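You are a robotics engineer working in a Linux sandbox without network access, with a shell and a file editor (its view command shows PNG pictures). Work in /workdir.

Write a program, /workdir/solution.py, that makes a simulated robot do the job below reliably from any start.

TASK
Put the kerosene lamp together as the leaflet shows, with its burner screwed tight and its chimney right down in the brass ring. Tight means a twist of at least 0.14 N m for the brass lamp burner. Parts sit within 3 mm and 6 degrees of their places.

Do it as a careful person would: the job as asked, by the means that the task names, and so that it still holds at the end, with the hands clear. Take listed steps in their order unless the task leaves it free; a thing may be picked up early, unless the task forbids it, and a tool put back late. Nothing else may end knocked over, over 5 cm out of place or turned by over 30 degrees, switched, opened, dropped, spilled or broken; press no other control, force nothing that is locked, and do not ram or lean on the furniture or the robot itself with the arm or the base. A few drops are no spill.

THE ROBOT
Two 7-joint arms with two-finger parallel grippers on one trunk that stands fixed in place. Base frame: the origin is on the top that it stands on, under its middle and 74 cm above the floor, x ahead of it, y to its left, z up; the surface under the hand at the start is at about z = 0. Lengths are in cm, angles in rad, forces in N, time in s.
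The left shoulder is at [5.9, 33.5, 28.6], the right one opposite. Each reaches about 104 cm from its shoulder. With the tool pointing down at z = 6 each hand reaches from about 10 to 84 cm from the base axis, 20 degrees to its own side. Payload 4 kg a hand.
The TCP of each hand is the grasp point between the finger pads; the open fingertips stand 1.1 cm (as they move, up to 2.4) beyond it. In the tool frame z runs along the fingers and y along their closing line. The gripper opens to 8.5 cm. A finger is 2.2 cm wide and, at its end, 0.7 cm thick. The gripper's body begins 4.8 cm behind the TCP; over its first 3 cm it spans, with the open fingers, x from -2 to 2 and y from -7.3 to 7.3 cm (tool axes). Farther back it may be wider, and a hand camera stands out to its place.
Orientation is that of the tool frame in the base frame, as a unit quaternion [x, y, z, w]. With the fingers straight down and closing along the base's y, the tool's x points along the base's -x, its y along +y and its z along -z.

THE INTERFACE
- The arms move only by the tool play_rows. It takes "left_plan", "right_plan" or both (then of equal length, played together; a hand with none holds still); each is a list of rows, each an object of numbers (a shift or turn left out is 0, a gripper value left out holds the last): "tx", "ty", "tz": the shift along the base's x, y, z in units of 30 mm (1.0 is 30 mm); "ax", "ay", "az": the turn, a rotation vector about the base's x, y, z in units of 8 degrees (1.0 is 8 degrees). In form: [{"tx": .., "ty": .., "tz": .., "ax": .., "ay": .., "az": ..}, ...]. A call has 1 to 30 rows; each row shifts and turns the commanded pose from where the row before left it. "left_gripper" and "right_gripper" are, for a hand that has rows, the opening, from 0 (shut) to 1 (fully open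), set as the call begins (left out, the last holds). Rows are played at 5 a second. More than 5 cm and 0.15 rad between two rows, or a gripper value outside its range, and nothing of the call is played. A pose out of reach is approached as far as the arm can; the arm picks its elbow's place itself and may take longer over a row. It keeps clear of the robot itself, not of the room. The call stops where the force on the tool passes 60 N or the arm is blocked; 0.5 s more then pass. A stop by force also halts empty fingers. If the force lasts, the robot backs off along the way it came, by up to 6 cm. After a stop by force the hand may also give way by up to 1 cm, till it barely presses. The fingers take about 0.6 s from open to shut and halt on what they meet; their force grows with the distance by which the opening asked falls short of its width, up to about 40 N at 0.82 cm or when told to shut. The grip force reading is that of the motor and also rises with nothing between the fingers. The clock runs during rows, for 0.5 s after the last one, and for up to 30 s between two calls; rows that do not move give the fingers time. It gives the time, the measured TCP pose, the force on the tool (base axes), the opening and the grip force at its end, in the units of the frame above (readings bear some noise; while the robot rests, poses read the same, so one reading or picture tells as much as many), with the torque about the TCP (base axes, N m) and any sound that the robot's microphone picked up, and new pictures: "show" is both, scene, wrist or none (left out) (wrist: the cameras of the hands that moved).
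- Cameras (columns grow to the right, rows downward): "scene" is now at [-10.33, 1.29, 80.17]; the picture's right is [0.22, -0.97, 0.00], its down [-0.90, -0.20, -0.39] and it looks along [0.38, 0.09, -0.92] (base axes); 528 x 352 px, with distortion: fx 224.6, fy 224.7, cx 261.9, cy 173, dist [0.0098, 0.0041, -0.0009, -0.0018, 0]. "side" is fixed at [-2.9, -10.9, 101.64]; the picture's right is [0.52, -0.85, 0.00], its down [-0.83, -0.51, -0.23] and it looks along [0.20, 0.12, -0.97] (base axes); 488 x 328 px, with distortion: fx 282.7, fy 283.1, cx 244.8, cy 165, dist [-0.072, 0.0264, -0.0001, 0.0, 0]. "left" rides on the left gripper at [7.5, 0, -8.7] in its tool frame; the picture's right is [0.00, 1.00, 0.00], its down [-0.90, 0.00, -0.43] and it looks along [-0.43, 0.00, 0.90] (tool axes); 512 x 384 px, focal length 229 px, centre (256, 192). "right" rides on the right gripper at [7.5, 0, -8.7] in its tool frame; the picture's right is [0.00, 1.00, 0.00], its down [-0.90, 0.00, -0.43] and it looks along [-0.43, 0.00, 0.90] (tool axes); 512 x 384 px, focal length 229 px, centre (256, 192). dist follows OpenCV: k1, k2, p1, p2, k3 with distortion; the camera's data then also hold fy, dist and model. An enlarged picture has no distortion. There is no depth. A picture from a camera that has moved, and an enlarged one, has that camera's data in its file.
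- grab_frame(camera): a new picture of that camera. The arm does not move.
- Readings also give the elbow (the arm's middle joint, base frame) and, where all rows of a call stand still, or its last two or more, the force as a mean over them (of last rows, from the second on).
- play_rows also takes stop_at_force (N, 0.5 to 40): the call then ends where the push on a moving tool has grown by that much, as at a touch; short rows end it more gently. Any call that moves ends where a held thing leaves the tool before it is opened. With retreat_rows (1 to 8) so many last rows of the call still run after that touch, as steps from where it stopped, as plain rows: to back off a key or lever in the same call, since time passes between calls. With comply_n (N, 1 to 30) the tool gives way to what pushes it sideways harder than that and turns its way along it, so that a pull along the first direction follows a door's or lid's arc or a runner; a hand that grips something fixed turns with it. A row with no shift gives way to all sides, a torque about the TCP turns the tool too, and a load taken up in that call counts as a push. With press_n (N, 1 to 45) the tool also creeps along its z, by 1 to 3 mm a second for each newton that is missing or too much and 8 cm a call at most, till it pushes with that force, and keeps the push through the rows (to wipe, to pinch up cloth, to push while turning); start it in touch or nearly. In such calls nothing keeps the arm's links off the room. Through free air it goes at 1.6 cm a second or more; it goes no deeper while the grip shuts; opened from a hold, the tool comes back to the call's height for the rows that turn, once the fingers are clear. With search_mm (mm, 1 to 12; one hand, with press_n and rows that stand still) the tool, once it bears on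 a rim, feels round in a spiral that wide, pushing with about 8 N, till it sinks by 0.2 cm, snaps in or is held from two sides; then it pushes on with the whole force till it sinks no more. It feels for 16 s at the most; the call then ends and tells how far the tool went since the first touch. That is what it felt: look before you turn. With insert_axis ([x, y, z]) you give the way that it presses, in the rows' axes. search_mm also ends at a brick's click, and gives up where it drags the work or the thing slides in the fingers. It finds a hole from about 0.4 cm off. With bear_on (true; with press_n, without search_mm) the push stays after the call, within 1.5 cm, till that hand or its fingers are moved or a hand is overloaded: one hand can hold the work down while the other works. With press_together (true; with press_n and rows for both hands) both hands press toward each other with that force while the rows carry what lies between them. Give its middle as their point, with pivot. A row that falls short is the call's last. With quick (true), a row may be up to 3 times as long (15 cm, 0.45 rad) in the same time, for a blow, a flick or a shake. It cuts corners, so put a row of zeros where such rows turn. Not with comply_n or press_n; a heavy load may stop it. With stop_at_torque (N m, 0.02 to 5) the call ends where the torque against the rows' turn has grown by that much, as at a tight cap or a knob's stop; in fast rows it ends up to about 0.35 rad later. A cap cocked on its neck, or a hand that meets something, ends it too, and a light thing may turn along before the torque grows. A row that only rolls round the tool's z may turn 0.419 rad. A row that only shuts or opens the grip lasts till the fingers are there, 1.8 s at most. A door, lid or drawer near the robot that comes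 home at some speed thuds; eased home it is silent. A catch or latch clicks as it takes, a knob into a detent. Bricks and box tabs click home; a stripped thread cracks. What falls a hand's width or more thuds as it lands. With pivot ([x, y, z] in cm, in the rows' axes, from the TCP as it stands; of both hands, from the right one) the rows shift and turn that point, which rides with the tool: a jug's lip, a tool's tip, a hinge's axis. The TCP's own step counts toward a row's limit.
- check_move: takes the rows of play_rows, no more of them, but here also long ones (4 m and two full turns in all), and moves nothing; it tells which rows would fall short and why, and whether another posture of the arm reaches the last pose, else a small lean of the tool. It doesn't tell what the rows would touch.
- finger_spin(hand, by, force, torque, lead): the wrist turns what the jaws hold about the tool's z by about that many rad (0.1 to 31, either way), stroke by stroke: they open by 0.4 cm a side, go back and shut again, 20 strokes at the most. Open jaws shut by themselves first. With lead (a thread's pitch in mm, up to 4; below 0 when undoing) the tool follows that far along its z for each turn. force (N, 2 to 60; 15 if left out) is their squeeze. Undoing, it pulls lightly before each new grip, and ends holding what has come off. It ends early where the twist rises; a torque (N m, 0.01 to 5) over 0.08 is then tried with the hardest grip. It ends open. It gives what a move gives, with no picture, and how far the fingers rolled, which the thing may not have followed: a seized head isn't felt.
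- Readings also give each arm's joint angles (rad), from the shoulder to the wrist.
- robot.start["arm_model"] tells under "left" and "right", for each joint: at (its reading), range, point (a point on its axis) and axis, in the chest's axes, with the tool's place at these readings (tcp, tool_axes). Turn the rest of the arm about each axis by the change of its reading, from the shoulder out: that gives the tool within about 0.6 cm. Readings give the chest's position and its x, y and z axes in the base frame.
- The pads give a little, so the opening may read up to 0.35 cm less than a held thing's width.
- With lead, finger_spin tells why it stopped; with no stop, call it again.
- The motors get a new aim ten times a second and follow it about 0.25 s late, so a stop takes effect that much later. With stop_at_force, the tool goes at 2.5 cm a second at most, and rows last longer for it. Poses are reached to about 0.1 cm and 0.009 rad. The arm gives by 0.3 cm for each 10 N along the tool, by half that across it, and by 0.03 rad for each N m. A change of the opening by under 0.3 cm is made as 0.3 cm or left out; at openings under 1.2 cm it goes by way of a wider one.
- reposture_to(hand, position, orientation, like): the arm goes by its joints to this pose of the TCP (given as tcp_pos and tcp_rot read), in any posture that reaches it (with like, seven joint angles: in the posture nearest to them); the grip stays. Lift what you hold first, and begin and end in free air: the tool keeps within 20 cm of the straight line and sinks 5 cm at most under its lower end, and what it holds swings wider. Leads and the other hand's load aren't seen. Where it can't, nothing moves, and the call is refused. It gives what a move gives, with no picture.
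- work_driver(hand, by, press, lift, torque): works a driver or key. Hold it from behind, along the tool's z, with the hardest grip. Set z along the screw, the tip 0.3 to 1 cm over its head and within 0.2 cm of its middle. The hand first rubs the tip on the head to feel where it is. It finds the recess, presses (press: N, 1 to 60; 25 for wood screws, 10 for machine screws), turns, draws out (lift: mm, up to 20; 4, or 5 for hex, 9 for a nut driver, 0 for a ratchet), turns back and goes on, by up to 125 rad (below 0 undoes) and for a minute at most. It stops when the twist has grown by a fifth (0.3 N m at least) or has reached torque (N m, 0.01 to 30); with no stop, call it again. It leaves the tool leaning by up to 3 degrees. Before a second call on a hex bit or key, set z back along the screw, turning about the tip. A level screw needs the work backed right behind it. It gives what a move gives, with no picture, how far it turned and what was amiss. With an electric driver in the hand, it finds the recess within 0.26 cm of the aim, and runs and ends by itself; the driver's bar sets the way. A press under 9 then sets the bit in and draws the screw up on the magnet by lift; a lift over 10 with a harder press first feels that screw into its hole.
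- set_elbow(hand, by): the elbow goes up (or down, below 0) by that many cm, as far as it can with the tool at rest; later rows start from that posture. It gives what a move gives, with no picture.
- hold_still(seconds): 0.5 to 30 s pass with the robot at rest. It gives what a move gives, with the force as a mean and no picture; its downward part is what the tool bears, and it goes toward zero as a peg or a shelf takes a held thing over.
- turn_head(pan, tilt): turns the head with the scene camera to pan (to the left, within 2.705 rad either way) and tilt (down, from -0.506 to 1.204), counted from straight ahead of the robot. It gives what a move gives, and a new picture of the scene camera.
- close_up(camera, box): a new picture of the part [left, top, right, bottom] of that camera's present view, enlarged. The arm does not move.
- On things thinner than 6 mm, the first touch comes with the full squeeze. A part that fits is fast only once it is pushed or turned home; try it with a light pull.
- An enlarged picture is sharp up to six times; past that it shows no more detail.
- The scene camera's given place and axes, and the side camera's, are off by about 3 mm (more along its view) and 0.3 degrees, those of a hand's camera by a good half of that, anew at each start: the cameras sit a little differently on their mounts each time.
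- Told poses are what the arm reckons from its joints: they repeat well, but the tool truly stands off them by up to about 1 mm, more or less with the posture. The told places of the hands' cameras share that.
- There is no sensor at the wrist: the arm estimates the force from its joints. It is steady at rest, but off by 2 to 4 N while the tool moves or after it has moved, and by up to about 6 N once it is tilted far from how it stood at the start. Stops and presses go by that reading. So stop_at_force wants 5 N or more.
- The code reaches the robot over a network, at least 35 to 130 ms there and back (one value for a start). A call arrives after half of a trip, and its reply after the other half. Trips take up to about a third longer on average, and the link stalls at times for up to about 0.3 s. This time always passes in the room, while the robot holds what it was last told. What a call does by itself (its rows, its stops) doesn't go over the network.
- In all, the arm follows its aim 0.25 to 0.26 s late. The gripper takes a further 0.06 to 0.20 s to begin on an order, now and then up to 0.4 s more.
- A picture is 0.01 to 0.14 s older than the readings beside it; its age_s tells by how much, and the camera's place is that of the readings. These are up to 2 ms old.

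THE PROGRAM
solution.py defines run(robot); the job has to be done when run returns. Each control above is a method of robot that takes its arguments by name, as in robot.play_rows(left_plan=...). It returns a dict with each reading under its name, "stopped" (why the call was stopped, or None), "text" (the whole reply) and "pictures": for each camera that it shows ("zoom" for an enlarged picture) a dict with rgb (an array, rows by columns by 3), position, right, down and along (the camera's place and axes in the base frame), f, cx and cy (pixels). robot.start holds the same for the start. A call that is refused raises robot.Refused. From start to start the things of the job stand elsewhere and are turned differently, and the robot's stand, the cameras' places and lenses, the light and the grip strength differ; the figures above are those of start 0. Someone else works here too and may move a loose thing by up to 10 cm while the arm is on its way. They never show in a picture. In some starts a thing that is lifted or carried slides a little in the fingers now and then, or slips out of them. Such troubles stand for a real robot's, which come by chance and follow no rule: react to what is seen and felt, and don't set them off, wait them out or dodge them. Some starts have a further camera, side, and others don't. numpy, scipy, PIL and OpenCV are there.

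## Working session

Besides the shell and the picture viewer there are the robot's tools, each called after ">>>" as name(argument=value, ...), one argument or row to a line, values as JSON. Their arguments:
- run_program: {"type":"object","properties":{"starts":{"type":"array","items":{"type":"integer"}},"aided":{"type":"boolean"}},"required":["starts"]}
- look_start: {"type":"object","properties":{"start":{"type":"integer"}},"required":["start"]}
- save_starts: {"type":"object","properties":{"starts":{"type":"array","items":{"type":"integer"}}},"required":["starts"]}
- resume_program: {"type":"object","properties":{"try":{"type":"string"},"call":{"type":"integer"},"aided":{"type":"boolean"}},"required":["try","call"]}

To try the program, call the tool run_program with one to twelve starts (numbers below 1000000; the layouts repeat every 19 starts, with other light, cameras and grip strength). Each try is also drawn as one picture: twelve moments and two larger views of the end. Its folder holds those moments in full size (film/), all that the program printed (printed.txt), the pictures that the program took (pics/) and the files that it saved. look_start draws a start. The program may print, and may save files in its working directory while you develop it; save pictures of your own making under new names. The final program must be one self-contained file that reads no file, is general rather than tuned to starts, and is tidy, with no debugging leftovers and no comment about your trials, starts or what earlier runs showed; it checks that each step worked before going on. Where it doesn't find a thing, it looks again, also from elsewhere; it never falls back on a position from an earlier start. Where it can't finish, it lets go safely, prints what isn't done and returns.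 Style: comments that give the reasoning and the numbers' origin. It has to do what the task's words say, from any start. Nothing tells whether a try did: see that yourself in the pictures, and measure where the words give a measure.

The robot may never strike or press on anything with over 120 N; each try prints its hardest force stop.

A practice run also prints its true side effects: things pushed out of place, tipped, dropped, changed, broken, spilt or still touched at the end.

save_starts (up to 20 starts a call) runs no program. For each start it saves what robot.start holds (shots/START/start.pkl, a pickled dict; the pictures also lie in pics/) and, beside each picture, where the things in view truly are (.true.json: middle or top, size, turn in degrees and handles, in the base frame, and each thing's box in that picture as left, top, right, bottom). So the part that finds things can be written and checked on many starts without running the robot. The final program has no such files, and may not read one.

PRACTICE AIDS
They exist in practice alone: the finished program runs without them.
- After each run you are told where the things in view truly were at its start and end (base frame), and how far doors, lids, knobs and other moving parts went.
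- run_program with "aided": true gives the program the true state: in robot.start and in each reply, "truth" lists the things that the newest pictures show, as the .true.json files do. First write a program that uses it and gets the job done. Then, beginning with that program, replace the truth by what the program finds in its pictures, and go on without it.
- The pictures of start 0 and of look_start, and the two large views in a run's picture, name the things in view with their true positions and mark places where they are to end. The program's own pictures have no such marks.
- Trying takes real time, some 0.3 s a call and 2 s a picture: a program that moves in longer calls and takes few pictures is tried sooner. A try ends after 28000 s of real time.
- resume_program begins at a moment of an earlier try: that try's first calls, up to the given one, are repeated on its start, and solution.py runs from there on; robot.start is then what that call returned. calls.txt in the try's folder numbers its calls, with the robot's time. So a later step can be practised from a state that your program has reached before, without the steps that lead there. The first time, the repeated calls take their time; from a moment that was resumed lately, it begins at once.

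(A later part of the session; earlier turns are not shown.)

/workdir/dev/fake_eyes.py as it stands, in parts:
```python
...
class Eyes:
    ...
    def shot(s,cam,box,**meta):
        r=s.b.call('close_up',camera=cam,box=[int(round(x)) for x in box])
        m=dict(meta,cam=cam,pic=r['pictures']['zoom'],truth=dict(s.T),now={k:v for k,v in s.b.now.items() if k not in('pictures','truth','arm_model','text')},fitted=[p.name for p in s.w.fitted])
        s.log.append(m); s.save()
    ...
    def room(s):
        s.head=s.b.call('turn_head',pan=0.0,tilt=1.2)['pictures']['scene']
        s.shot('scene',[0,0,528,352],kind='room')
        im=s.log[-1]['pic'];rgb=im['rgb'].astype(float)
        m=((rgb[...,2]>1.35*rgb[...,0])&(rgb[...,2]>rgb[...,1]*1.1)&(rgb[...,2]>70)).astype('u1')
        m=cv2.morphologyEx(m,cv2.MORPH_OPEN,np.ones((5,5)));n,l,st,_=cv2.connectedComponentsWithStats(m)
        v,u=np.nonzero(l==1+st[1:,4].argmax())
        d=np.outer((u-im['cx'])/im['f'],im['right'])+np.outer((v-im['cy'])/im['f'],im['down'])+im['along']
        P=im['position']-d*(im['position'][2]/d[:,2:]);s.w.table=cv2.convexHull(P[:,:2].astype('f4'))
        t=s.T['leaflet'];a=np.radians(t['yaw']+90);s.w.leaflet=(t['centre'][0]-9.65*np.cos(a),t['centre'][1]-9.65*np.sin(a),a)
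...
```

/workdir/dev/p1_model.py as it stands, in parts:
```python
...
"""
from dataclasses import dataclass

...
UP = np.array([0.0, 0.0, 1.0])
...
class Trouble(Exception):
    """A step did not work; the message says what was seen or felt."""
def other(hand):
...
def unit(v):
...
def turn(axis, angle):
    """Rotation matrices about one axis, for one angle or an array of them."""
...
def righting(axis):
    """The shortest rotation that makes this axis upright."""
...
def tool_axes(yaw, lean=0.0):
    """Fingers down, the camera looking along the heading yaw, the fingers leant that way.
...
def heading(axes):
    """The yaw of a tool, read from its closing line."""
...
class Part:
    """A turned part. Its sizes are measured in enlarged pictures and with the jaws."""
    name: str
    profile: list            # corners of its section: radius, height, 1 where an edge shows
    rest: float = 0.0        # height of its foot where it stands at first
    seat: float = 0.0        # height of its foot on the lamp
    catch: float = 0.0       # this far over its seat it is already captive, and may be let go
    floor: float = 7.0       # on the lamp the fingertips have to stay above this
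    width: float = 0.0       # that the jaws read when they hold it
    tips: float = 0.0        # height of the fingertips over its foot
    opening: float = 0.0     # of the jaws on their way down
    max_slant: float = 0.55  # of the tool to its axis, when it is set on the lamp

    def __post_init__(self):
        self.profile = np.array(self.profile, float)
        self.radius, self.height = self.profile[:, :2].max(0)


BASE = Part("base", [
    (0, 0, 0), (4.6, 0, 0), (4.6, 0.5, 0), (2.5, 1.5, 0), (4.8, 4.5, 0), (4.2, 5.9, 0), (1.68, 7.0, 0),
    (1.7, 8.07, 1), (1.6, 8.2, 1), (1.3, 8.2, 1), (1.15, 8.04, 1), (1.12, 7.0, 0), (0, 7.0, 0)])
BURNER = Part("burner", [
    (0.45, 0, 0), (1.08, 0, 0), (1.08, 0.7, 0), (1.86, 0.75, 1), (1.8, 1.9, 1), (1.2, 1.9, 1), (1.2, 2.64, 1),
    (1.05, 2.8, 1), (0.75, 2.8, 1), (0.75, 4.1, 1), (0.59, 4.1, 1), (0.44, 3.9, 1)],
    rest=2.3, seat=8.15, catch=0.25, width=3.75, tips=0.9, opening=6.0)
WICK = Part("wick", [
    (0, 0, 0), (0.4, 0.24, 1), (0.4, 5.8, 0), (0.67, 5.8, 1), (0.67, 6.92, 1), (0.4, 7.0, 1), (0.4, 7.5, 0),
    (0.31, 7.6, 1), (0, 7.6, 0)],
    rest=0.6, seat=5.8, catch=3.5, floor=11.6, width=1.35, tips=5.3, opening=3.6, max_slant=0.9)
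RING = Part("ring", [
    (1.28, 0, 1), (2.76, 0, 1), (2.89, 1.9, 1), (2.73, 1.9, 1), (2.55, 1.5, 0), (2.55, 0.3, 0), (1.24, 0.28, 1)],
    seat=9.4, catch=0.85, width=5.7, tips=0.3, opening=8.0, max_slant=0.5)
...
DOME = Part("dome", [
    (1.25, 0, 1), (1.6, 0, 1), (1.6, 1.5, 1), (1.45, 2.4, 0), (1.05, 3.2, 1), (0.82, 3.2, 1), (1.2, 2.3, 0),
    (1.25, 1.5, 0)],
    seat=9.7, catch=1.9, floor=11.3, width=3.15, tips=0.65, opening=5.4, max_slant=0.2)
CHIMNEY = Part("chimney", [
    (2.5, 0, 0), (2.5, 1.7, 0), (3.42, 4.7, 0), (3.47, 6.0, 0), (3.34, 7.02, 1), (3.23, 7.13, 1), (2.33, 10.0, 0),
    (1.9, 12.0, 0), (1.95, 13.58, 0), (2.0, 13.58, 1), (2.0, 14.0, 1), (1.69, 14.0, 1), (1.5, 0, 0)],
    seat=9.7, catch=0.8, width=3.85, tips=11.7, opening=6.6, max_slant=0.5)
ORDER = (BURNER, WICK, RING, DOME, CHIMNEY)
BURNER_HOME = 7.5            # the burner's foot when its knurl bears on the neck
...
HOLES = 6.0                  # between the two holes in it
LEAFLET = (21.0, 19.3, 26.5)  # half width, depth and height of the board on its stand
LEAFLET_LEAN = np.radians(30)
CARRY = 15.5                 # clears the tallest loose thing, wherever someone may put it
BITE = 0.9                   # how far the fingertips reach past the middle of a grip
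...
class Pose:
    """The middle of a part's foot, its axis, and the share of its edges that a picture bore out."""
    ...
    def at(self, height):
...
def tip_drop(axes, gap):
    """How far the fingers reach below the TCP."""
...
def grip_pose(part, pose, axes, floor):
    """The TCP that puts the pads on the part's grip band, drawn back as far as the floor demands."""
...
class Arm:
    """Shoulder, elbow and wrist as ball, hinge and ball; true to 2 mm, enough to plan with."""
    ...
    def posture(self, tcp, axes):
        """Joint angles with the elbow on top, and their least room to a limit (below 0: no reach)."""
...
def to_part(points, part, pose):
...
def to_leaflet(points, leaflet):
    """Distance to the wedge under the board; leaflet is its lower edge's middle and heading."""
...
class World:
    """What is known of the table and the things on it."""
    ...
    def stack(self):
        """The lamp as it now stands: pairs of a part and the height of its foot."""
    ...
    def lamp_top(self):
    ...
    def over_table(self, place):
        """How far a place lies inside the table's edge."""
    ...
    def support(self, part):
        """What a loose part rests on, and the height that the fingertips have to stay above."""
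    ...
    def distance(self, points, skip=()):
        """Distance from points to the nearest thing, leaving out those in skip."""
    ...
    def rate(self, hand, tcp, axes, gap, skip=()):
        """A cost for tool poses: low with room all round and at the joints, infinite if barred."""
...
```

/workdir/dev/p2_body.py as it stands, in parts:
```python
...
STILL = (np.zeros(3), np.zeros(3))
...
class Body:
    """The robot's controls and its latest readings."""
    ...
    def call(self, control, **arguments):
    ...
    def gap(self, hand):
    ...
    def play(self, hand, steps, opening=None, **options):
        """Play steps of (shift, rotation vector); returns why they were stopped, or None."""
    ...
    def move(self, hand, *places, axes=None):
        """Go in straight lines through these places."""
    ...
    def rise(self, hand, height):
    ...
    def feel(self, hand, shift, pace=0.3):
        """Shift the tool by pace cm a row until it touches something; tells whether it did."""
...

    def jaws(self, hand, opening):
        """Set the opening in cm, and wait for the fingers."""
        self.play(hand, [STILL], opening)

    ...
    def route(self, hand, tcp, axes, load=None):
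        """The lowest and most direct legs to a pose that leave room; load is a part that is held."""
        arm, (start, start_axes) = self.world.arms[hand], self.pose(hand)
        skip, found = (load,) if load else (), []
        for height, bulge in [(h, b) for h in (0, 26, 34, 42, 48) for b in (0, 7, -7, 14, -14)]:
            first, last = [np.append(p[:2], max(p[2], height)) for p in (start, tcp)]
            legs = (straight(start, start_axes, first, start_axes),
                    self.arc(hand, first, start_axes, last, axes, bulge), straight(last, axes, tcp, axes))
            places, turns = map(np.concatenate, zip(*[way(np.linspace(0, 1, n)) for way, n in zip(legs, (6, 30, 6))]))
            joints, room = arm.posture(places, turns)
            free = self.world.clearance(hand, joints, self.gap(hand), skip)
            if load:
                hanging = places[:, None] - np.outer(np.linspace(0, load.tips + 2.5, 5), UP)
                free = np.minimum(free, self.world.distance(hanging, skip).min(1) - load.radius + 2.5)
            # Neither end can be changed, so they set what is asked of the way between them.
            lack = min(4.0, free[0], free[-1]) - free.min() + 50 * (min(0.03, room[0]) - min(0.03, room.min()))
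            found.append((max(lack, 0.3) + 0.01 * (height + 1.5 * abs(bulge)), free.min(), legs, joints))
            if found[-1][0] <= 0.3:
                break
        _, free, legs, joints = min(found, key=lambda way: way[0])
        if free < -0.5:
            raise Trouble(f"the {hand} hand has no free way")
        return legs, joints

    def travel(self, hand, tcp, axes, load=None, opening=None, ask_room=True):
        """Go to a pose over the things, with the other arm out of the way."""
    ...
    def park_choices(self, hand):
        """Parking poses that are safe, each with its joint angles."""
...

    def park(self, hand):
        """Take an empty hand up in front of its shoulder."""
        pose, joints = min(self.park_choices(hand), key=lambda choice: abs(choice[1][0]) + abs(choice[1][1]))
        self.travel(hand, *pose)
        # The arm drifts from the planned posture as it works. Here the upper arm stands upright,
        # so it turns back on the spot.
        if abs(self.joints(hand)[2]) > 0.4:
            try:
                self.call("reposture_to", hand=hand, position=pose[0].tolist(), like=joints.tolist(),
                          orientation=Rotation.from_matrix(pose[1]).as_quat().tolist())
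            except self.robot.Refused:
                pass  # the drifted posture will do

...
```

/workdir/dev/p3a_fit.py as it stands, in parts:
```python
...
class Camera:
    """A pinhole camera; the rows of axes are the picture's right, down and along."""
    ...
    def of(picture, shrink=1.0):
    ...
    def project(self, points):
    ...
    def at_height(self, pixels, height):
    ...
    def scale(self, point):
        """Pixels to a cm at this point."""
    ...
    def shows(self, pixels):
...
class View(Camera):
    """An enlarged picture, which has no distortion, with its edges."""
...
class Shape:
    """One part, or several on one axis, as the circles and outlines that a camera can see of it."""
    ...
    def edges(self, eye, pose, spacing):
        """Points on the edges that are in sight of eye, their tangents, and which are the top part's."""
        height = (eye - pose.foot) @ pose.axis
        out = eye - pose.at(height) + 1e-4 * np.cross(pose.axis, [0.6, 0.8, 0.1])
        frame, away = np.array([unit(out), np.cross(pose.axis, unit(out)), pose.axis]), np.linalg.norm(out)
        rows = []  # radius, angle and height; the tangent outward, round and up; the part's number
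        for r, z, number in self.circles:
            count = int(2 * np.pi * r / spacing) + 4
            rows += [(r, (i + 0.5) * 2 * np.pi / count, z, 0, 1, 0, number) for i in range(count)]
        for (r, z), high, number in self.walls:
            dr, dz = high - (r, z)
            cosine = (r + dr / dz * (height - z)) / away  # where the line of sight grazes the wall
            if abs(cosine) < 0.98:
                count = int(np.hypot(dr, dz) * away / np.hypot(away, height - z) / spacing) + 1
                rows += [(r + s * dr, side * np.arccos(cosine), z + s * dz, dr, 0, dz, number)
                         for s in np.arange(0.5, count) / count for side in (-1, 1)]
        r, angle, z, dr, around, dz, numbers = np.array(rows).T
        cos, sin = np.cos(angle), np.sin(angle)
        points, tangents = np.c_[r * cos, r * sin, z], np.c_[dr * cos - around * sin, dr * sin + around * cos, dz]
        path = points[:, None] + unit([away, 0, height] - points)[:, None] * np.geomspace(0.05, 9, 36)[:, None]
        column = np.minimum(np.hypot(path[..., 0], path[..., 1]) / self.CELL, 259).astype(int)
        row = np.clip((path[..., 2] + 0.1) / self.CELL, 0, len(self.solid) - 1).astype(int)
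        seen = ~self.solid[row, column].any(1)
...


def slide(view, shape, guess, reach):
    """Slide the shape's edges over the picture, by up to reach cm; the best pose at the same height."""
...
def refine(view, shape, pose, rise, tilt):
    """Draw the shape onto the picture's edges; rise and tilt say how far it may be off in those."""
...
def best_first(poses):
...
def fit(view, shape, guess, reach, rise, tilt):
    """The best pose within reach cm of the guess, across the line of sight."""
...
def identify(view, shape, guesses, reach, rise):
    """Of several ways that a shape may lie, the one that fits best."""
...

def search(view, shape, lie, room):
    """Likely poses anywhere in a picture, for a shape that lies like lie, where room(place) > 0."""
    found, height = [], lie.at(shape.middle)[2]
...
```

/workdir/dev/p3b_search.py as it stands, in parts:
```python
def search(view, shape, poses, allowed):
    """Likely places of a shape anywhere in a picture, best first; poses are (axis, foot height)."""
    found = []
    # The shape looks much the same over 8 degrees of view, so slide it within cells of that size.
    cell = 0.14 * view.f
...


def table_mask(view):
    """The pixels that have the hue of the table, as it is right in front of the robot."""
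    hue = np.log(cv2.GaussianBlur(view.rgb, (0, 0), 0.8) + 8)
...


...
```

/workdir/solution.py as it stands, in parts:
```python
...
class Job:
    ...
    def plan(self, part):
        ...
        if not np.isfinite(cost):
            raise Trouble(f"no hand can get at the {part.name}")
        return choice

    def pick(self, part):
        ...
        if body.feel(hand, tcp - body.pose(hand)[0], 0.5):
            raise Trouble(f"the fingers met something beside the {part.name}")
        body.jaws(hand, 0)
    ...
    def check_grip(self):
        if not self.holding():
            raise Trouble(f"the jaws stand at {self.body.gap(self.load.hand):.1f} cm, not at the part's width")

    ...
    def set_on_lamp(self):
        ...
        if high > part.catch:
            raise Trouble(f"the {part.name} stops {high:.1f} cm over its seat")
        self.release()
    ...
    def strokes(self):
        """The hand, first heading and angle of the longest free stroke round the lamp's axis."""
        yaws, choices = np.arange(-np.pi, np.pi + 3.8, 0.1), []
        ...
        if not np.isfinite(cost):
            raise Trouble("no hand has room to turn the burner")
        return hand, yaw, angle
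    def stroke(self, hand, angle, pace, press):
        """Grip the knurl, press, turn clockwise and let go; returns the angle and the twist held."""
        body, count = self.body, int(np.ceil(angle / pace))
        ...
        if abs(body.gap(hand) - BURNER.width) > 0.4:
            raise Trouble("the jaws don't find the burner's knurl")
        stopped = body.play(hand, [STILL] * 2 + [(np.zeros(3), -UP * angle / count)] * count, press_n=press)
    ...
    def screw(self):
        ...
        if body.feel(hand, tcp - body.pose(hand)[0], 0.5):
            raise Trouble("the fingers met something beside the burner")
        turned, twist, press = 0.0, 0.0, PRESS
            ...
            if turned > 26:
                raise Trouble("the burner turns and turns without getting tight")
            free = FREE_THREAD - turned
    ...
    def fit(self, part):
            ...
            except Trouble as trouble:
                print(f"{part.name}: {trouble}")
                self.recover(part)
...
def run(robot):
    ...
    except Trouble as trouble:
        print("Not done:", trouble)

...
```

View /workdir/tmp/a.png

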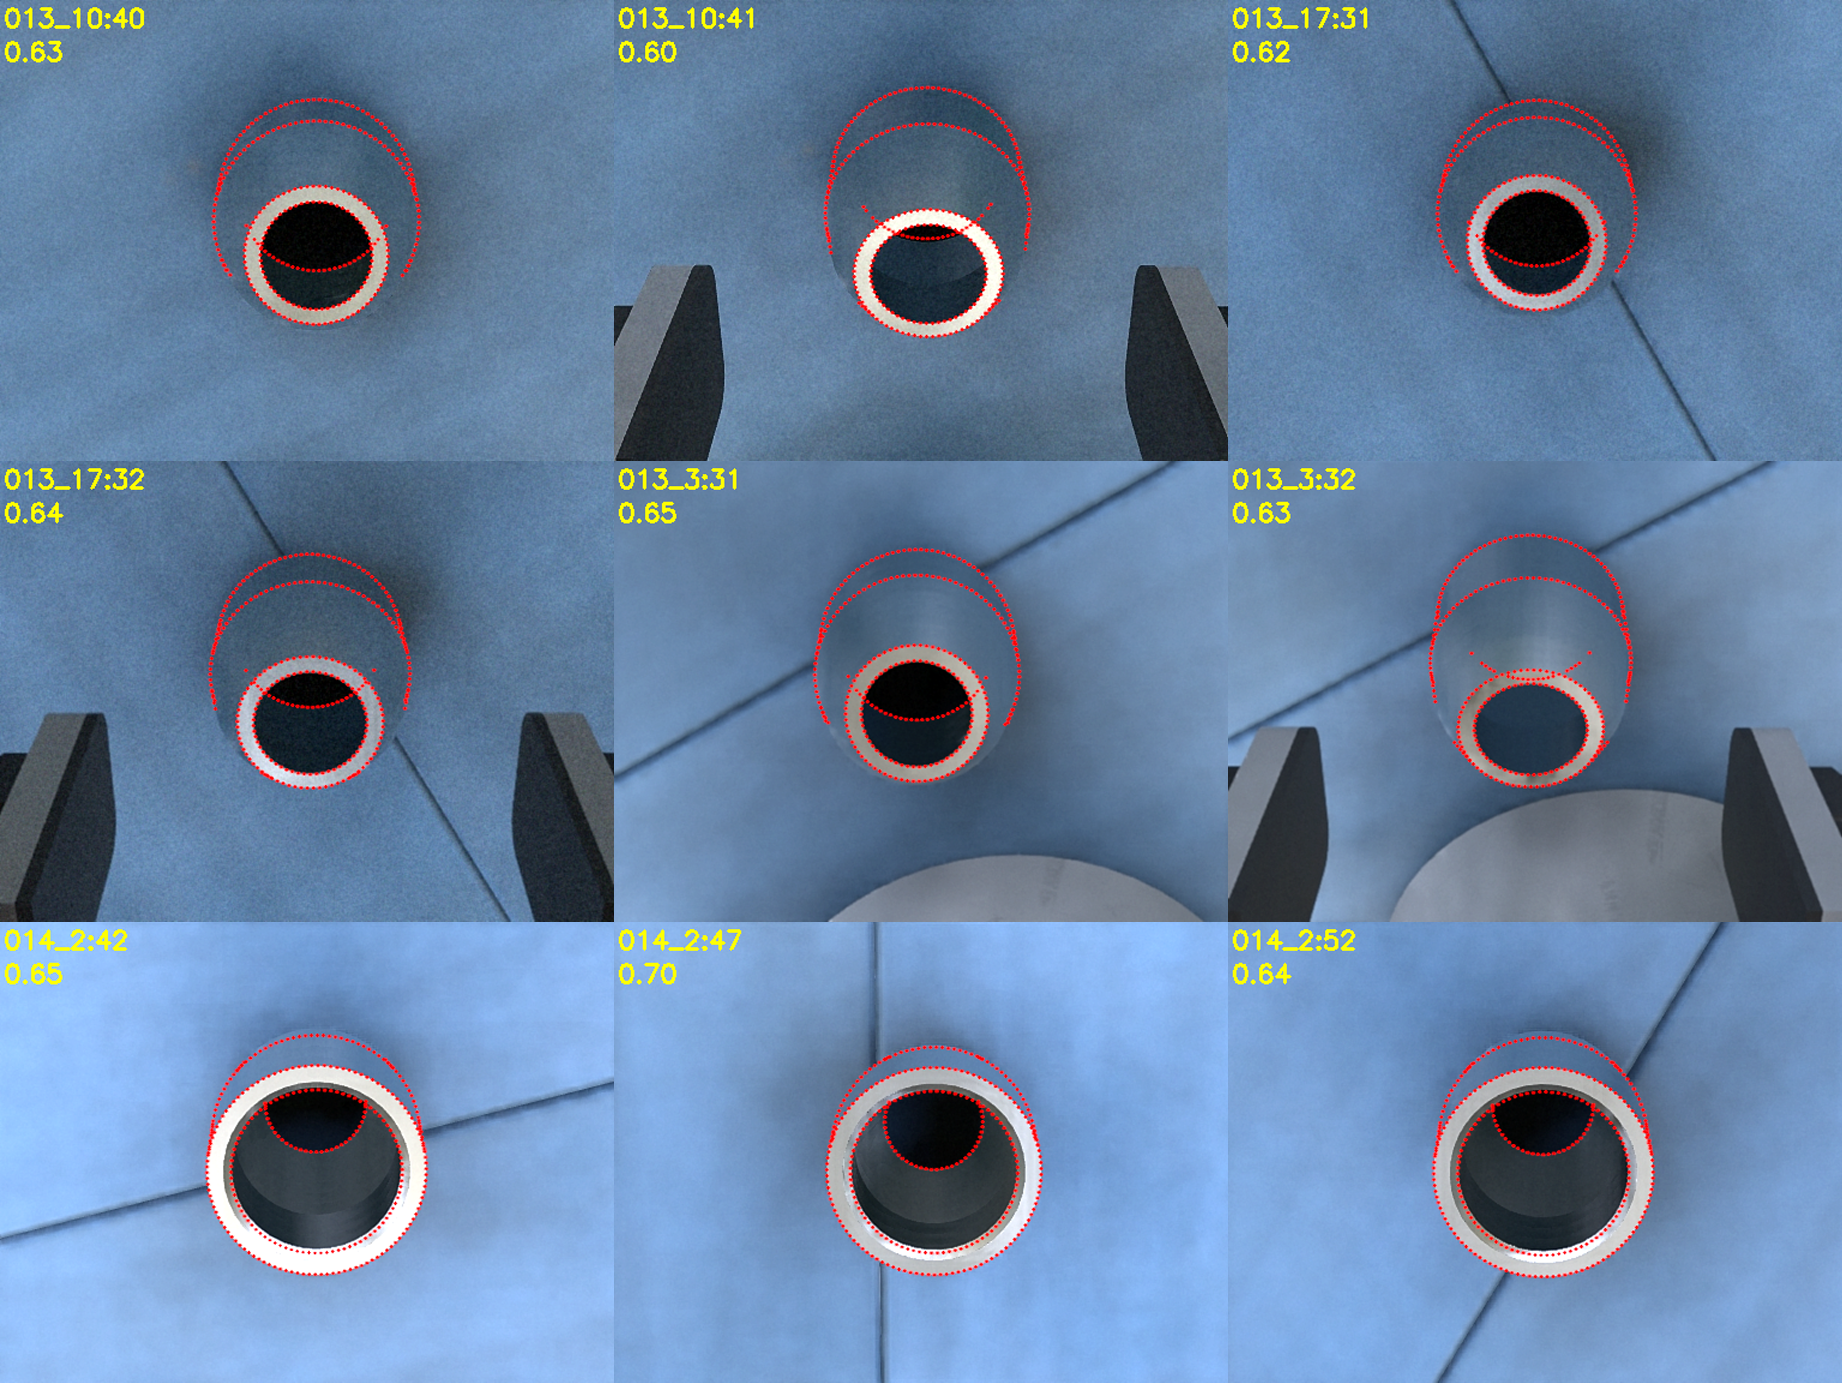

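```bash
cd /workdir; python - <<'E'
s=open('dev/p1_model.py').read()
s=s.replace("""    (1.25, 0, 1), (1.6, 0, 1), (1.6, 1.5, 1), (1.45, 2.4, 0), (1.05, 3.2, 1), (0.82, 3.2, 1), (1.2, 2.3, 0),
    (1.25, 1.5, 0)],""","""    (1.25, 0.12, 1), (1.37, 0, 1), (1.6, 0, 1), (1.6, 1.5, 1), (1.45, 2.4, 0), (1.05, 3.2, 1), (0.82, 3.2, 1),
    (1.2, 2.3, 0), (1.25, 1.5, 0)],""")
s=s.replace("from dataclasses import dataclass","from dataclasses import dataclass, replace")
open('dev/p1_model.py','w').write(s)
s=open('dev/p3a_fit.py').read()
s=s.replace("        path = points[:, None] + unit([away, 0, height] - points)[:, None] * np.geomspace(0.05, 9, 36)[:, None]","        path = points[:, None] + unit([away, 0, height] - points)[:, None] * np.linspace(0.22, 2.8, 56)[:, None] ** 2")
open('dev/p3a_fit.py','w').write(s)
s=open('dev/p2_body.py').read()
s=s.replace('''    def jaws(self, hand, opening):''','''    def roll(self, hand, angle):
        """Turn an upright tool on the spot; such rows may be 0.42 rad each."""
        count = int(abs(angle) / 0.35) + 1
        if abs(angle) > 0.01 and (stopped := self.play(hand, [(np.zeros(3), UP * angle / count)] * count)):
            raise Trouble(f"the {hand} hand can't turn: {stopped}")

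    def jaws(self, hand, opening):''')
s=s.replace("        skip, found = (load,) if load else (), []\n","        found = []\n")
s=s.replace("self.gap(hand), skip)","self.gap(hand))").replace("self.world.distance(hanging, skip)","self.world.distance(hanging)")
s=s.replace('''    def park(self, hand):
        """Take an empty hand up in front of its shoulder."""
        pose, joints = min(self.park_choices(hand), key=lambda choice: abs(choice[1][0]) + abs(choice[1][1]))''','''    def park(self, hand, bearing=0.0):
        """Take an empty hand up, as nearly as may be at this bearing from its shoulder."""
        swing = bearing * self.world.arms[hand].sign[0]
        pose, joints = min(self.park_choices(hand), key=lambda choice: abs(choice[1][0] - swing) + abs(choice[1][1]))''')
open('dev/p2_body.py','w').write(s)
E
cat > dev/p3b_eyes.py <<'E'


# ---------------------------------------------------------------- looking

SURE = 0.45                  # a part that is there bears out 0.5 to 0.9 of its edges, clutter under 0.4
# Large and distinct parts are sought first, so that small shapes aren't fitted to their details.
SOUGHT = (BASE, RING, CHIMNEY, DOME, BURNER, WICK)


def table_mask(view):
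    """The pixels that have the hue of the table, as it is right in front of the robot."""
    hue = np.log(cv2.GaussianBlur(view.rgb, (0, 0), 0.8) + 8)
    hue -= hue.mean(2, keepdims=True)
    u, v = view.project(np.mgrid[10:34:2, -24:25:2, 0:1].reshape(3, -1).T).astype(int).T
    table = np.median(hue[v, u], axis=0)
    return np.linalg.norm(hue - table, axis=2) < 0.4 * np.linalg.norm(table)


def table_outline(view):
    mask = cv2.morphologyEx(table_mask(view).astype(np.uint8), cv2.MORPH_OPEN, np.ones((5, 5)))
    _, labels, stats, _ = cv2.connectedComponentsWithStats(mask)
    areas = stats[:, cv2.CC_STAT_AREA] * (np.arange(len(stats)) > 0)
    if areas.max() < 0.05 * mask.size:
        raise Trouble("the table can't be made out")
    # The arms may cut the table into several patches.
    pixels = np.argwhere((areas > 0.03 * areas.max())[labels])[:, ::-1]
    return cv2.convexHull(view.at_height(pixels, 0.0)[:, :2].astype(np.float32))


def leaflet_pose(view):
    """The pose at which the board's border has table just outside it and none inside, or None."""
    mask = cv2.GaussianBlur(table_mask(view).astype(np.float32), (0, 0), 1.0)

    def border(inset):
        """Points along the lower edge, and up both sides as far as table lies behind them."""
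        across = np.r_[np.linspace(-19, 19, 16), np.repeat([-1, 1], 6) * (LEAFLET[0] - inset)]
        up = np.r_[[inset] * 16, np.tile(np.linspace(2, 13, 6), 2)]
        return np.c_[up * np.sin(LEAFLET_LEAN), across, up * np.cos(LEAFLET_LEAN)]

    def best(poses, inset):
        points = np.r_[border(-inset), border(inset)] @ np.swapaxes(turn(UP, poses[:, 2]), 1, 2)
        u, v = np.moveaxis(view.project(points + poses[:, None] * [1, 1, 0]), -1, 0)
        around, within = np.split(ndimage.map_coordinates(mask, [v, u], order=1), 2, axis=1)
        scores = (around * (1 - within)).mean(1)
        return poses[scores.argmax()], scores.max()

    pose, _ = best(np.mgrid[12:76:2.0, -60:61:2.0, -1.4:1.41:0.1].reshape(3, -1).T, 2.0)
    pose, score = best(pose + np.mgrid[-3:3.1:0.4, -3:3.1:0.4, -0.14:0.15:0.02].reshape(3, -1).T, 0.7)
    return pose if score > 0.4 else None


def lies(part):
    """The ways that a part may come to rest: on each broad face of its hull, turned every way."""
    corners = part.profile[:, :2]
    hull = cv2.convexHull(np.r_[corners, corners * [-1, 1]].astype(np.float32))[:, 0].astype(float)
    for a, b in zip(hull, np.roll(hull, -1, axis=0)):
        out, up = unit(np.array([b[1] - a[1], a[0] - b[0]]))
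        if out > -0.01 and np.linalg.norm(b - a) > 1.0:
            # From one heading to the next, its ends move by 0.45 cm.
            count = int(2 * np.pi * out * max(part.radius, part.height / 2) / 0.45) + 1
            for axis in turn(UP, np.arange(count) * 2 * np.pi / count) @ [out, 0, -up]:
                yield Pose(UP * (a @ [out, up]), axis)


class Eyes:
    """Finds and measures things, and keeps the world up to date."""

    def __init__(self, body, world):
        self.body, self.world = body, world
        self.mounts = {}         # each hand's camera, in its tool frame
        for hand in HANDS:
            camera, (tcp, axes) = Camera.of(body.robot.start["pictures"][hand]), body.pose(hand)
            self.mounts[hand] = replace(camera, origin=(camera.origin - tcp) @ axes, axes=camera.axes @ axes)
        # Tilted fully down, the head sees the whole table.
        self.head = Camera.of(body.call("turn_head", pan=0.0, tilt=1.2)["pictures"]["scene"])
        self.last = {}           # where a part was before it went missing
        self.touched = set()     # parts that may lie any way

    def camera(self, name):
        if name == "scene":
            return self.head
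        mount, (tcp, axes) = self.mounts[name], self.body.pose(name)
        return replace(mount, origin=tcp + axes @ mount.origin, axes=mount.axes @ axes.T)

    def picture(self, name, corner, size):
        box = np.round([*corner, *(corner + size)]).astype(int).tolist()
        return View(self.body.call("close_up", camera=name, box=box)["pictures"]["zoom"])

    def zoom(self, name, point, half):
        """A picture that shows half cm round the point, enlarged up to six times."""
        camera = self.camera(name)
        size = camera.size * np.clip(2 * half * camera.scale(point) / camera.size[1], 1 / 6, 1)
        return self.picture(name, np.clip(camera.project(point) - size / 2, 0, camera.size - size), size)

    def tiles(self, name):
        """Overlapping pictures of the table within reach, at 7 pixels to a cm or more."""
        camera = self.camera(name)
        ground = np.mgrid[-10:61:5, -70:71:5, 0:1].reshape(3, -1).T
        pixels = camera.project(ground[[self.world.over_table(place) > 0 for place in ground]])
        pixels, size = pixels[camera.shows(pixels)], camera.size / (3 if name == "scene" else 2)
        if not len(pixels):
            return []
        low = np.clip(pixels.min(0) - 10, 0, camera.size - size)
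        high = np.clip(pixels.max(0) + 10 - size, low, camera.size - size)
        columns, rows = (np.linspace(a, b, int(np.ceil((b - a) / (0.85 * n))) + 1) for a, b, n in zip(low, high, size))
        return [self.picture(name, np.array([u, v]), size) for u in columns for v in rows]

    def room(self):
        """Find the table's edges and the leaflet."""
        view = self.picture("scene", np.zeros(2), self.head.size)
        self.world.table, leaflet = table_outline(view), leaflet_pose(view)
        if leaflet is not None:
            self.world.leaflet = leaflet

    def shape(self, part):
        return Shape(self.world.stack() if part is BASE else [(part, 0.0)])

    def ways(self, part):
        """How a part may lie, each with its foot over the origin."""
        return [Pose(UP * part.rest, UP)] + (list(lies(part)) if part in self.touched else [])

    def examine(self, name, part, guess):
        """Fit a part to an enlarged picture of the place where it is thought to be."""
        shape = self.shape(part)
        middle = guess.at(shape.middle if part is BASE else 0.6 * part.height)
        view = self.zoom(name, middle, shape.radius + (1.5 if part is BASE else 0.3 * part.height + 1.3))
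        # A wick stands loosely in its hole; the others stand true.
        seen = fit(view, shape, guess, 1.4, 0.3, 0.05 if part is WICK or part in self.touched else 0.005)
        if part in self.touched and seen.score < 0.6:
            pixel = view.project(guess.at(shape.middle))
            guesses = [Pose(view.at_height(pixel, way.at(shape.middle)[2]) - way.axis * shape.middle, way.axis)
                       for way in self.ways(part)]
            seen = best_first([seen, identify(view, shape, guesses, 2.0, 0.5)])[0]
        if part is BASE:
            seen = Pose(seen.at(shape.middle) - UP * shape.middle, UP, seen.score)
        return seen

    def lose(self, part):
        if part in self.world.pose:
            self.last[part] = self.world.pose.pop(part)

    def record(self, part, pose):
        """Note a loose part's pose; a burner or wick that is still in the holder places that too."""
        world = self.world
        if part is not BASE and pose.axis[2] > 0.98 and abs(pose.foot[2] - part.rest) < 0.55:
            pose.foot[2] = part.rest  # known better than a camera's mount is
        world.pose[part] = pose
        if part is WICK and pose.foot[2] == WICK.rest:
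            if BURNER in world.pose and BURNER not in self.touched:
                way = np.arctan2(*(pose.foot - world.pose[BURNER].foot)[1::-1])
            else:
                way = 0.0 if world.holder is None else world.holder[2]
            world.holder = np.append(pose.foot[:2] - HOLES / 2 * turn(UP, way)[:2, 0], way)

    def free_sight(self, camera, part, place):
        """By how much a place in a picture is clear of all that can't be this part."""
        world, sight = self.world, unit(camera.origin - place)
        line = place + np.arange(-place[2] / max(sight[2], 0.3), 35, 0.7)[:, None] * sight
        room = [world.over_table(place)] + [to_part(line, *known).min() for known in world.pose.items()]
        if world.leaflet is not None:
            room.append(to_leaflet(line, world.leaflet).min())
        if part is WICK and BURNER in world.pose and BURNER not in self.touched:
            room.append(HOLES + 2 - np.linalg.norm((place - world.pose[BURNER].foot)[:2]))
        return min(room)

    def candidates(self, views, part):
        """The likeliest poses of a part in these pictures, no two at one place."""
        shape, found, chosen = self.shape(part), [], []
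        for view in views:
            found += search(view, shape, self.ways(part), lambda place: self.free_sight(view, part, place))
        for pose in best_first(found):
            if all(np.linalg.norm(pose.at(shape.middle) - old.at(shape.middle)) > 2.5 for old in chosen):
                chosen.append(pose)
        return chosen[:4]

    def find(self, parts, cameras):
        """Seek the parts with one camera after another; returns those that are still missing."""
        for name in cameras:
            views = None
            for part in (part for part in parts if part not in self.world.pose):
                camera, old = self.camera(name), self.last.get(part)
                seen = [self.examine(name, part, old)] if old and camera.shows(camera.project(old.foot)) else []
                if not seen or seen[0].score < 0.6:
                    views = self.tiles(name) if views is None else views
                    for guess in self.candidates(views, part):
                        if guess.score > 0.35 and not any(pose.score > 0.55 for pose in seen):
                            seen.append(self.examine(name, part, guess))
                if seen and best_first(seen)[0].score > SURE:
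                    self.record(part, best_first(seen)[0])
        return [part for part in parts if part not in self.world.pose]

    def confirm(self, hand, part):
        """Measure a loose part, or the lamp, from close by."""
        old = self.world.pose[part]
        seen = self.examine(hand, part, replace(old, foot=old.foot * [1, 1, 0]) if part is BASE else old)
        if seen.score < SURE:
            self.lose(part)
            if part is BURNER:  # the holder may have gone with it
                self.lose(WICK)
            raise Trouble(f"the {part.name} isn't where it was")
        self.record(part, seen)
        if seen.axis @ old.axis < 0.9:
            raise Trouble(f"the {part.name} lies differently than it seemed")

    def held(self, hand, part, guess):
        """The pose of a part between the fingers."""
        shape = self.shape(part)
        view = self.zoom(hand, guess.at(0.6 * part.height), part.radius + 0.25 * part.height + 1.0)
        seen = fit(view, shape, guess, 0.7, 0.3, 0.04)
        if seen.score < 0.6:  # it may have slid, or swung about the closing line
            band, closing = guess.at(part.tips + BITE), self.body.pose(hand)[1][:, 1]
            guesses = [Pose(band + depth * unit(band - view.origin) + swing @ (guess.foot - band), swing @ guess.axis)
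                       for depth in np.arange(-1.8, 1.9, 0.6) for swing in turn(closing, np.arange(-0.6, 0.61, 0.06))]
            seen = best_first([seen, identify(view, shape, guesses, 2.0, 0.4)])[0]
        return seen

    def on_lamp(self, hand, part, height):
        """The lamp's pose, fitted with this part on it at this height, and the picture."""
        lamp = self.world.pose[BASE]
        view = self.zoom(hand, lamp.at(height + 0.6 * part.height), max(part.radius + 0.2 * part.height + 1.3, 4.2))
        return fit(view, Shape(self.world.stack() + [(part, height)]), lamp, 1.0, 0.3, 0.03), view

    def lamp_under(self, hand, part, height):
        """Whether the lamp is right under a part that is held at this height."""
        seen, view = self.on_lamp(hand, part, height)
        # Here it is the lamp that may be missing, so its own edges have to count.
        return refine(view, self.shape(BASE), seen, 0.1, 0.01).score > 0.25 and seen.score > 0.35

    def seated(self, hand, part):
        """Whether a part that was let go sits on its seat; if not, notes how it lies instead."""
        lamp, shape = self.world.pose[BASE], self.shape(part)
        seen, view = self.on_lamp(hand, part, part.seat)
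        seen.foot = seen.at(part.seat)

        def sits(pose):
            off = pose.foot - lamp.at(part.seat)
            return pose.score > 0.4 and abs(off[2]) < 0.3 and np.hypot(*off[:2]) < 0.7 and pose.axis[2] > np.cos(0.08)

        if not sits(seen):
            tilts = [UP] + [axis for tilt in (0.12, 0.25) for axis in turn(UP, YAWS[::2]) @ [tilt, 0, 1]]
            guesses = [Pose(lamp.at(part.seat + up), unit(axis)) for up in (0, 0.7, 1.4) for axis in tilts]
            seen = identify(view, shape, guesses, 1.5, 0.5)
        if sits(seen):
            return True
        self.world.pose[part] = seen
        if seen.score < SURE:
            self.lose(part)
        return False
E
python - <<'E'
s=open('/workdir/dev/p3a_fit.py').read()
a=s.index("def search(")
s=s[:a]+'''def search(view, shape, ways, room):
    """Likely poses anywhere in a picture where room(place) > 0, for a shape that lies in one of the ways."""
    found, heights = [], [way.at(shape.middle)[2] for way in ways]
    # The shape looks much the same over 8 degrees of view, so slide it within cells of that size.
    cell = 0.14 * view.f
    columns, rows = (np.linspace(0, n, 2 * int(n / cell + 1) + 1)[1::2] for n in view.size)
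    for pixel in (np.array([u, v]) for u in columns for v in rows):
        place = view.at_height(pixel, heights[0])
        reach = 0.55 * cell / view.scale(place)
        if reach < 12 and room(place) > -1.5 * reach:
            guesses = [Pose(view.at_height(pixel, z) - way.axis * shape.middle, way.axis) for way, z in zip(ways, heights)]
            poses = best_first(slide(view, shape, guess, reach) for guess in guesses)
            found += [pose for pose in poses[:5] if room(pose.at(shape.middle)) > 0]
    return found
'''
open('/workdir/dev/p3a_fit.py','w').write(s)
E
cat > dev/p4_job.py <<'E'


# ---------------------------------------------------------------- choosing grips

YAWS = np.linspace(-np.pi, np.pi, 24, endpoint=False)
LEANS = (0.0, 0.09, -0.09, 0.18, -0.18, 0.3, -0.3, 0.45, -0.45, 0.55, -0.55, -0.7, -0.85, -1.0, -1.12)
LOW_LEANS = (-1.15, 0.6)     # past these the wrist, or the camera, would touch the table


@dataclass
class Load:
    """A part in a hand; its foot and axis are in the tool frame."""
    hand: str
    part: Part
    foot: np.ndarray
    axis: np.ndarray
    for_lamp: bool = False   # otherwise it has to be set down and gripped anew first

    @staticmethod
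    def gripped(hand, part, pose, tcp, axes, for_lamp=False):
        return Load(hand, part, (pose.foot - tcp) @ axes, pose.axis @ axes, for_lamp)

    def pose(self, tcp, axes):
        return Pose(tcp + axes @ self.foot, axes @ self.axis)

    def slant(self):
        return slant(np.eye(3), self.axis)

    def can_stand(self):
        return self.part is not WICK and LOW_LEANS[0] <= self.slant() <= LOW_LEANS[1]

    def can_lie(self):
        return LOW_LEANS[0] <= self.slant() - np.pi / 2 <= LOW_LEANS[1]


def hover(tcp, axes, height):
    """The TCP on the way in to this one, with the fingertips at the given height."""
    # Straight from above, unless the tool leans so far that the palm would hide the part.
    way = UP + np.cross(axes[..., 1], UP) * np.tan(np.maximum(-slant(axes) - 0.45, 0))[..., None]
    return tcp + way * (height + tip_drop(axes, 4.0) - tcp[..., 2])[..., None]


class Planner:
    """Chooses hands and poses that leave room for the fingers, the camera and the arm."""

    def __init__(self, world, mounts):
        self.world, self.mounts = world, mounts

    def sight_line(self, load):
        """A direction from the hand's camera, in the tool frame, in which the lamp shows clear of the load."""
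        sights = unit(np.array([(x, y, 1) for y in (0, 0.3, 0.45) for x in (-0.2, -0.15, -0.1, -0.05, 0)]))
        r, z, _ = load.part.profile.T
        middles = load.foot + np.outer(z, load.axis) - self.mounts[load.hand].origin
        angles = (np.linalg.norm(np.cross(sights[:, None], middles), axis=-1) - r) / np.linalg.norm(middles, axis=-1)
        return sights[np.minimum(angles.min(1), 0.14).argmax()]  # the ring spans about 0.12 rad a side

    def over_lamp(self, load, axes):
        """TCPs for an upright load: to look at the lamp from, over the lamp, and on its seat."""
        lamp, part = self.world.pose[BASE].foot, load.part
        seat = lamp + UP * part.seat - axes @ load.foot
        above = seat + UP * (CARRY - part.seat)
        camera, sight = above + axes @ self.mounts[load.hand].origin, axes @ self.sight_line(load)
        seen = camera + sight * (part.seat + 1 - camera[..., 2:]) / sight[..., 2:]
        return above + (lamp - seen) * [1, 1, 0], above, seat

    def placing(self, load, yaw):
        """The cost and the tool axes of the best way to set a load on the lamp; yaw is the present one."""
        axes = tool_axes(yaw + YAWS, load.slant())
        cost = sum(self.world.rate(load.hand, tcp, axes, load.part.opening, (load.part, BASE))
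                   for tcp in self.over_lamp(load, axes)) / 2 + 0.05 * np.abs(YAWS)
        return cost.min(), axes[cost.argmin()]

    def grips(self, part, hand, axes, tried):
        """TCPs and costs of grips with these tool axes; tried are those that have failed."""
        world, arm = self.world, self.world.arms[hand]
        pose, (support, floor) = world.pose[part], world.support(part)
        tcp = grip_pose(part, pose, axes, floor)
        cost = sum(world.rate(hand, place, axes, part.opening, (part, support))
                   for place in (tcp, hover(tcp, axes, max(CARRY, pose.top(part) + 4)), tcp + UP * CARRY))
        cost += 0.05 * np.abs(arm.posture(tcp, axes)[0][:, 6]) + 4 * np.abs(slant(axes))
        for old in (old for old_hand, old in tried if old_hand == hand):
            cost += 0.3 + 1.5 * (Rotation.from_matrix(axes @ old.T).magnitude() < 0.6)
        return tcp, cost + np.linalg.norm((pose.foot - arm.shoulder)[:2]) / 100

    def picking(self, part, tried):
        """The tool axes that suit a loose part best, and the load that it will then be."""
        pose, choices = self.world.pose[part], []
        # The closing line has to cross a lying part at right angles.
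        way = np.arctan2(pose.axis[1], pose.axis[0])
        headings = [YAWS] if abs(pose.axis[2]) > 0.97 else [np.array([way]), np.array([way + np.pi])]
        for hand, lean, yaws in ((hand, lean, yaws) for hand in HANDS for lean in LEANS for yaws in headings):
            axes = tool_axes(yaws, lean)
            tcp, cost = self.grips(part, hand, axes, tried)
            cost, tcp, axes = cost.min(), tcp[cost.argmin()], axes[cost.argmin()]
            load = Load.gripped(hand, part, pose, tcp, axes)
            if np.isfinite(cost) and abs(load.slant()) <= part.max_slant:
                choices.append((cost + self.placing(load, heading(axes))[0], axes, replace(load, for_lamp=True)))
            # Otherwise it goes by way of the table, once or twice.
            choices.append((cost + (7 if load.can_stand() else 14 if load.can_lie() else np.inf), axes, load))
        cost, axes, load = min(choices, key=lambda choice: choice[0])
        if not np.isfinite(cost):
            raise Trouble(f"no hand can get at the {part.name}")
        return axes, load

    def putting_down(self, load, yaw):
        """A free spot of the table and the tool axes for it, from which the next grip is a better one."""
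        world, part, choices = self.world, load.part, []
        lean = load.slant() if load.can_stand() else np.clip(load.slant() - np.pi / 2, *LOW_LEANS)
        axes, next_axes = tool_axes(yaw + YAWS, lean), tool_axes(yaw + YAWS, 0.0 if load.can_stand() else -1.12)
        shoulder = world.arms[load.hand].shoulder * [1, 1, 0]
        for radius, bearing in ((r, b) for r in range(29, 66, 6) for b in np.arange(-1.5, 1.51, 0.15)):
            spot = shoulder + radius * turn(UP, bearing)[:, 0]
            if world.over_table(spot) > 10:
                band = spot + UP * (part.tips + BITE if load.can_stand() else part.radius + 0.5)
                cost = sum(world.rate(load.hand, band - each[..., 2] + UP * up, each, part.opening)
                           for each in (axes, next_axes) for up in (0.5, CARRY))
                cost += max(8 + part.radius - world.distance(spot + UP), 0) ** 2 + 0.05 * np.abs(YAWS)
                if BASE in world.pose:
                    cost += np.linalg.norm(spot - world.pose[BASE].foot) / 30
                choices.append((cost.min(), spot, axes[cost.argmin()]))
        cost, spot, axes = min(choices, key=lambda choice: choice[0], default=(np.inf, None, None))
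        if not np.isfinite(cost):
            raise Trouble(f"there is no room to put the {part.name} down")
        return spot, axes

    def strokes(self):
        """The hand, first heading and angle of the longest free stroke round the lamp's axis."""
        yaws, choices = np.arange(-np.pi, np.pi + 3.2, 0.1), []
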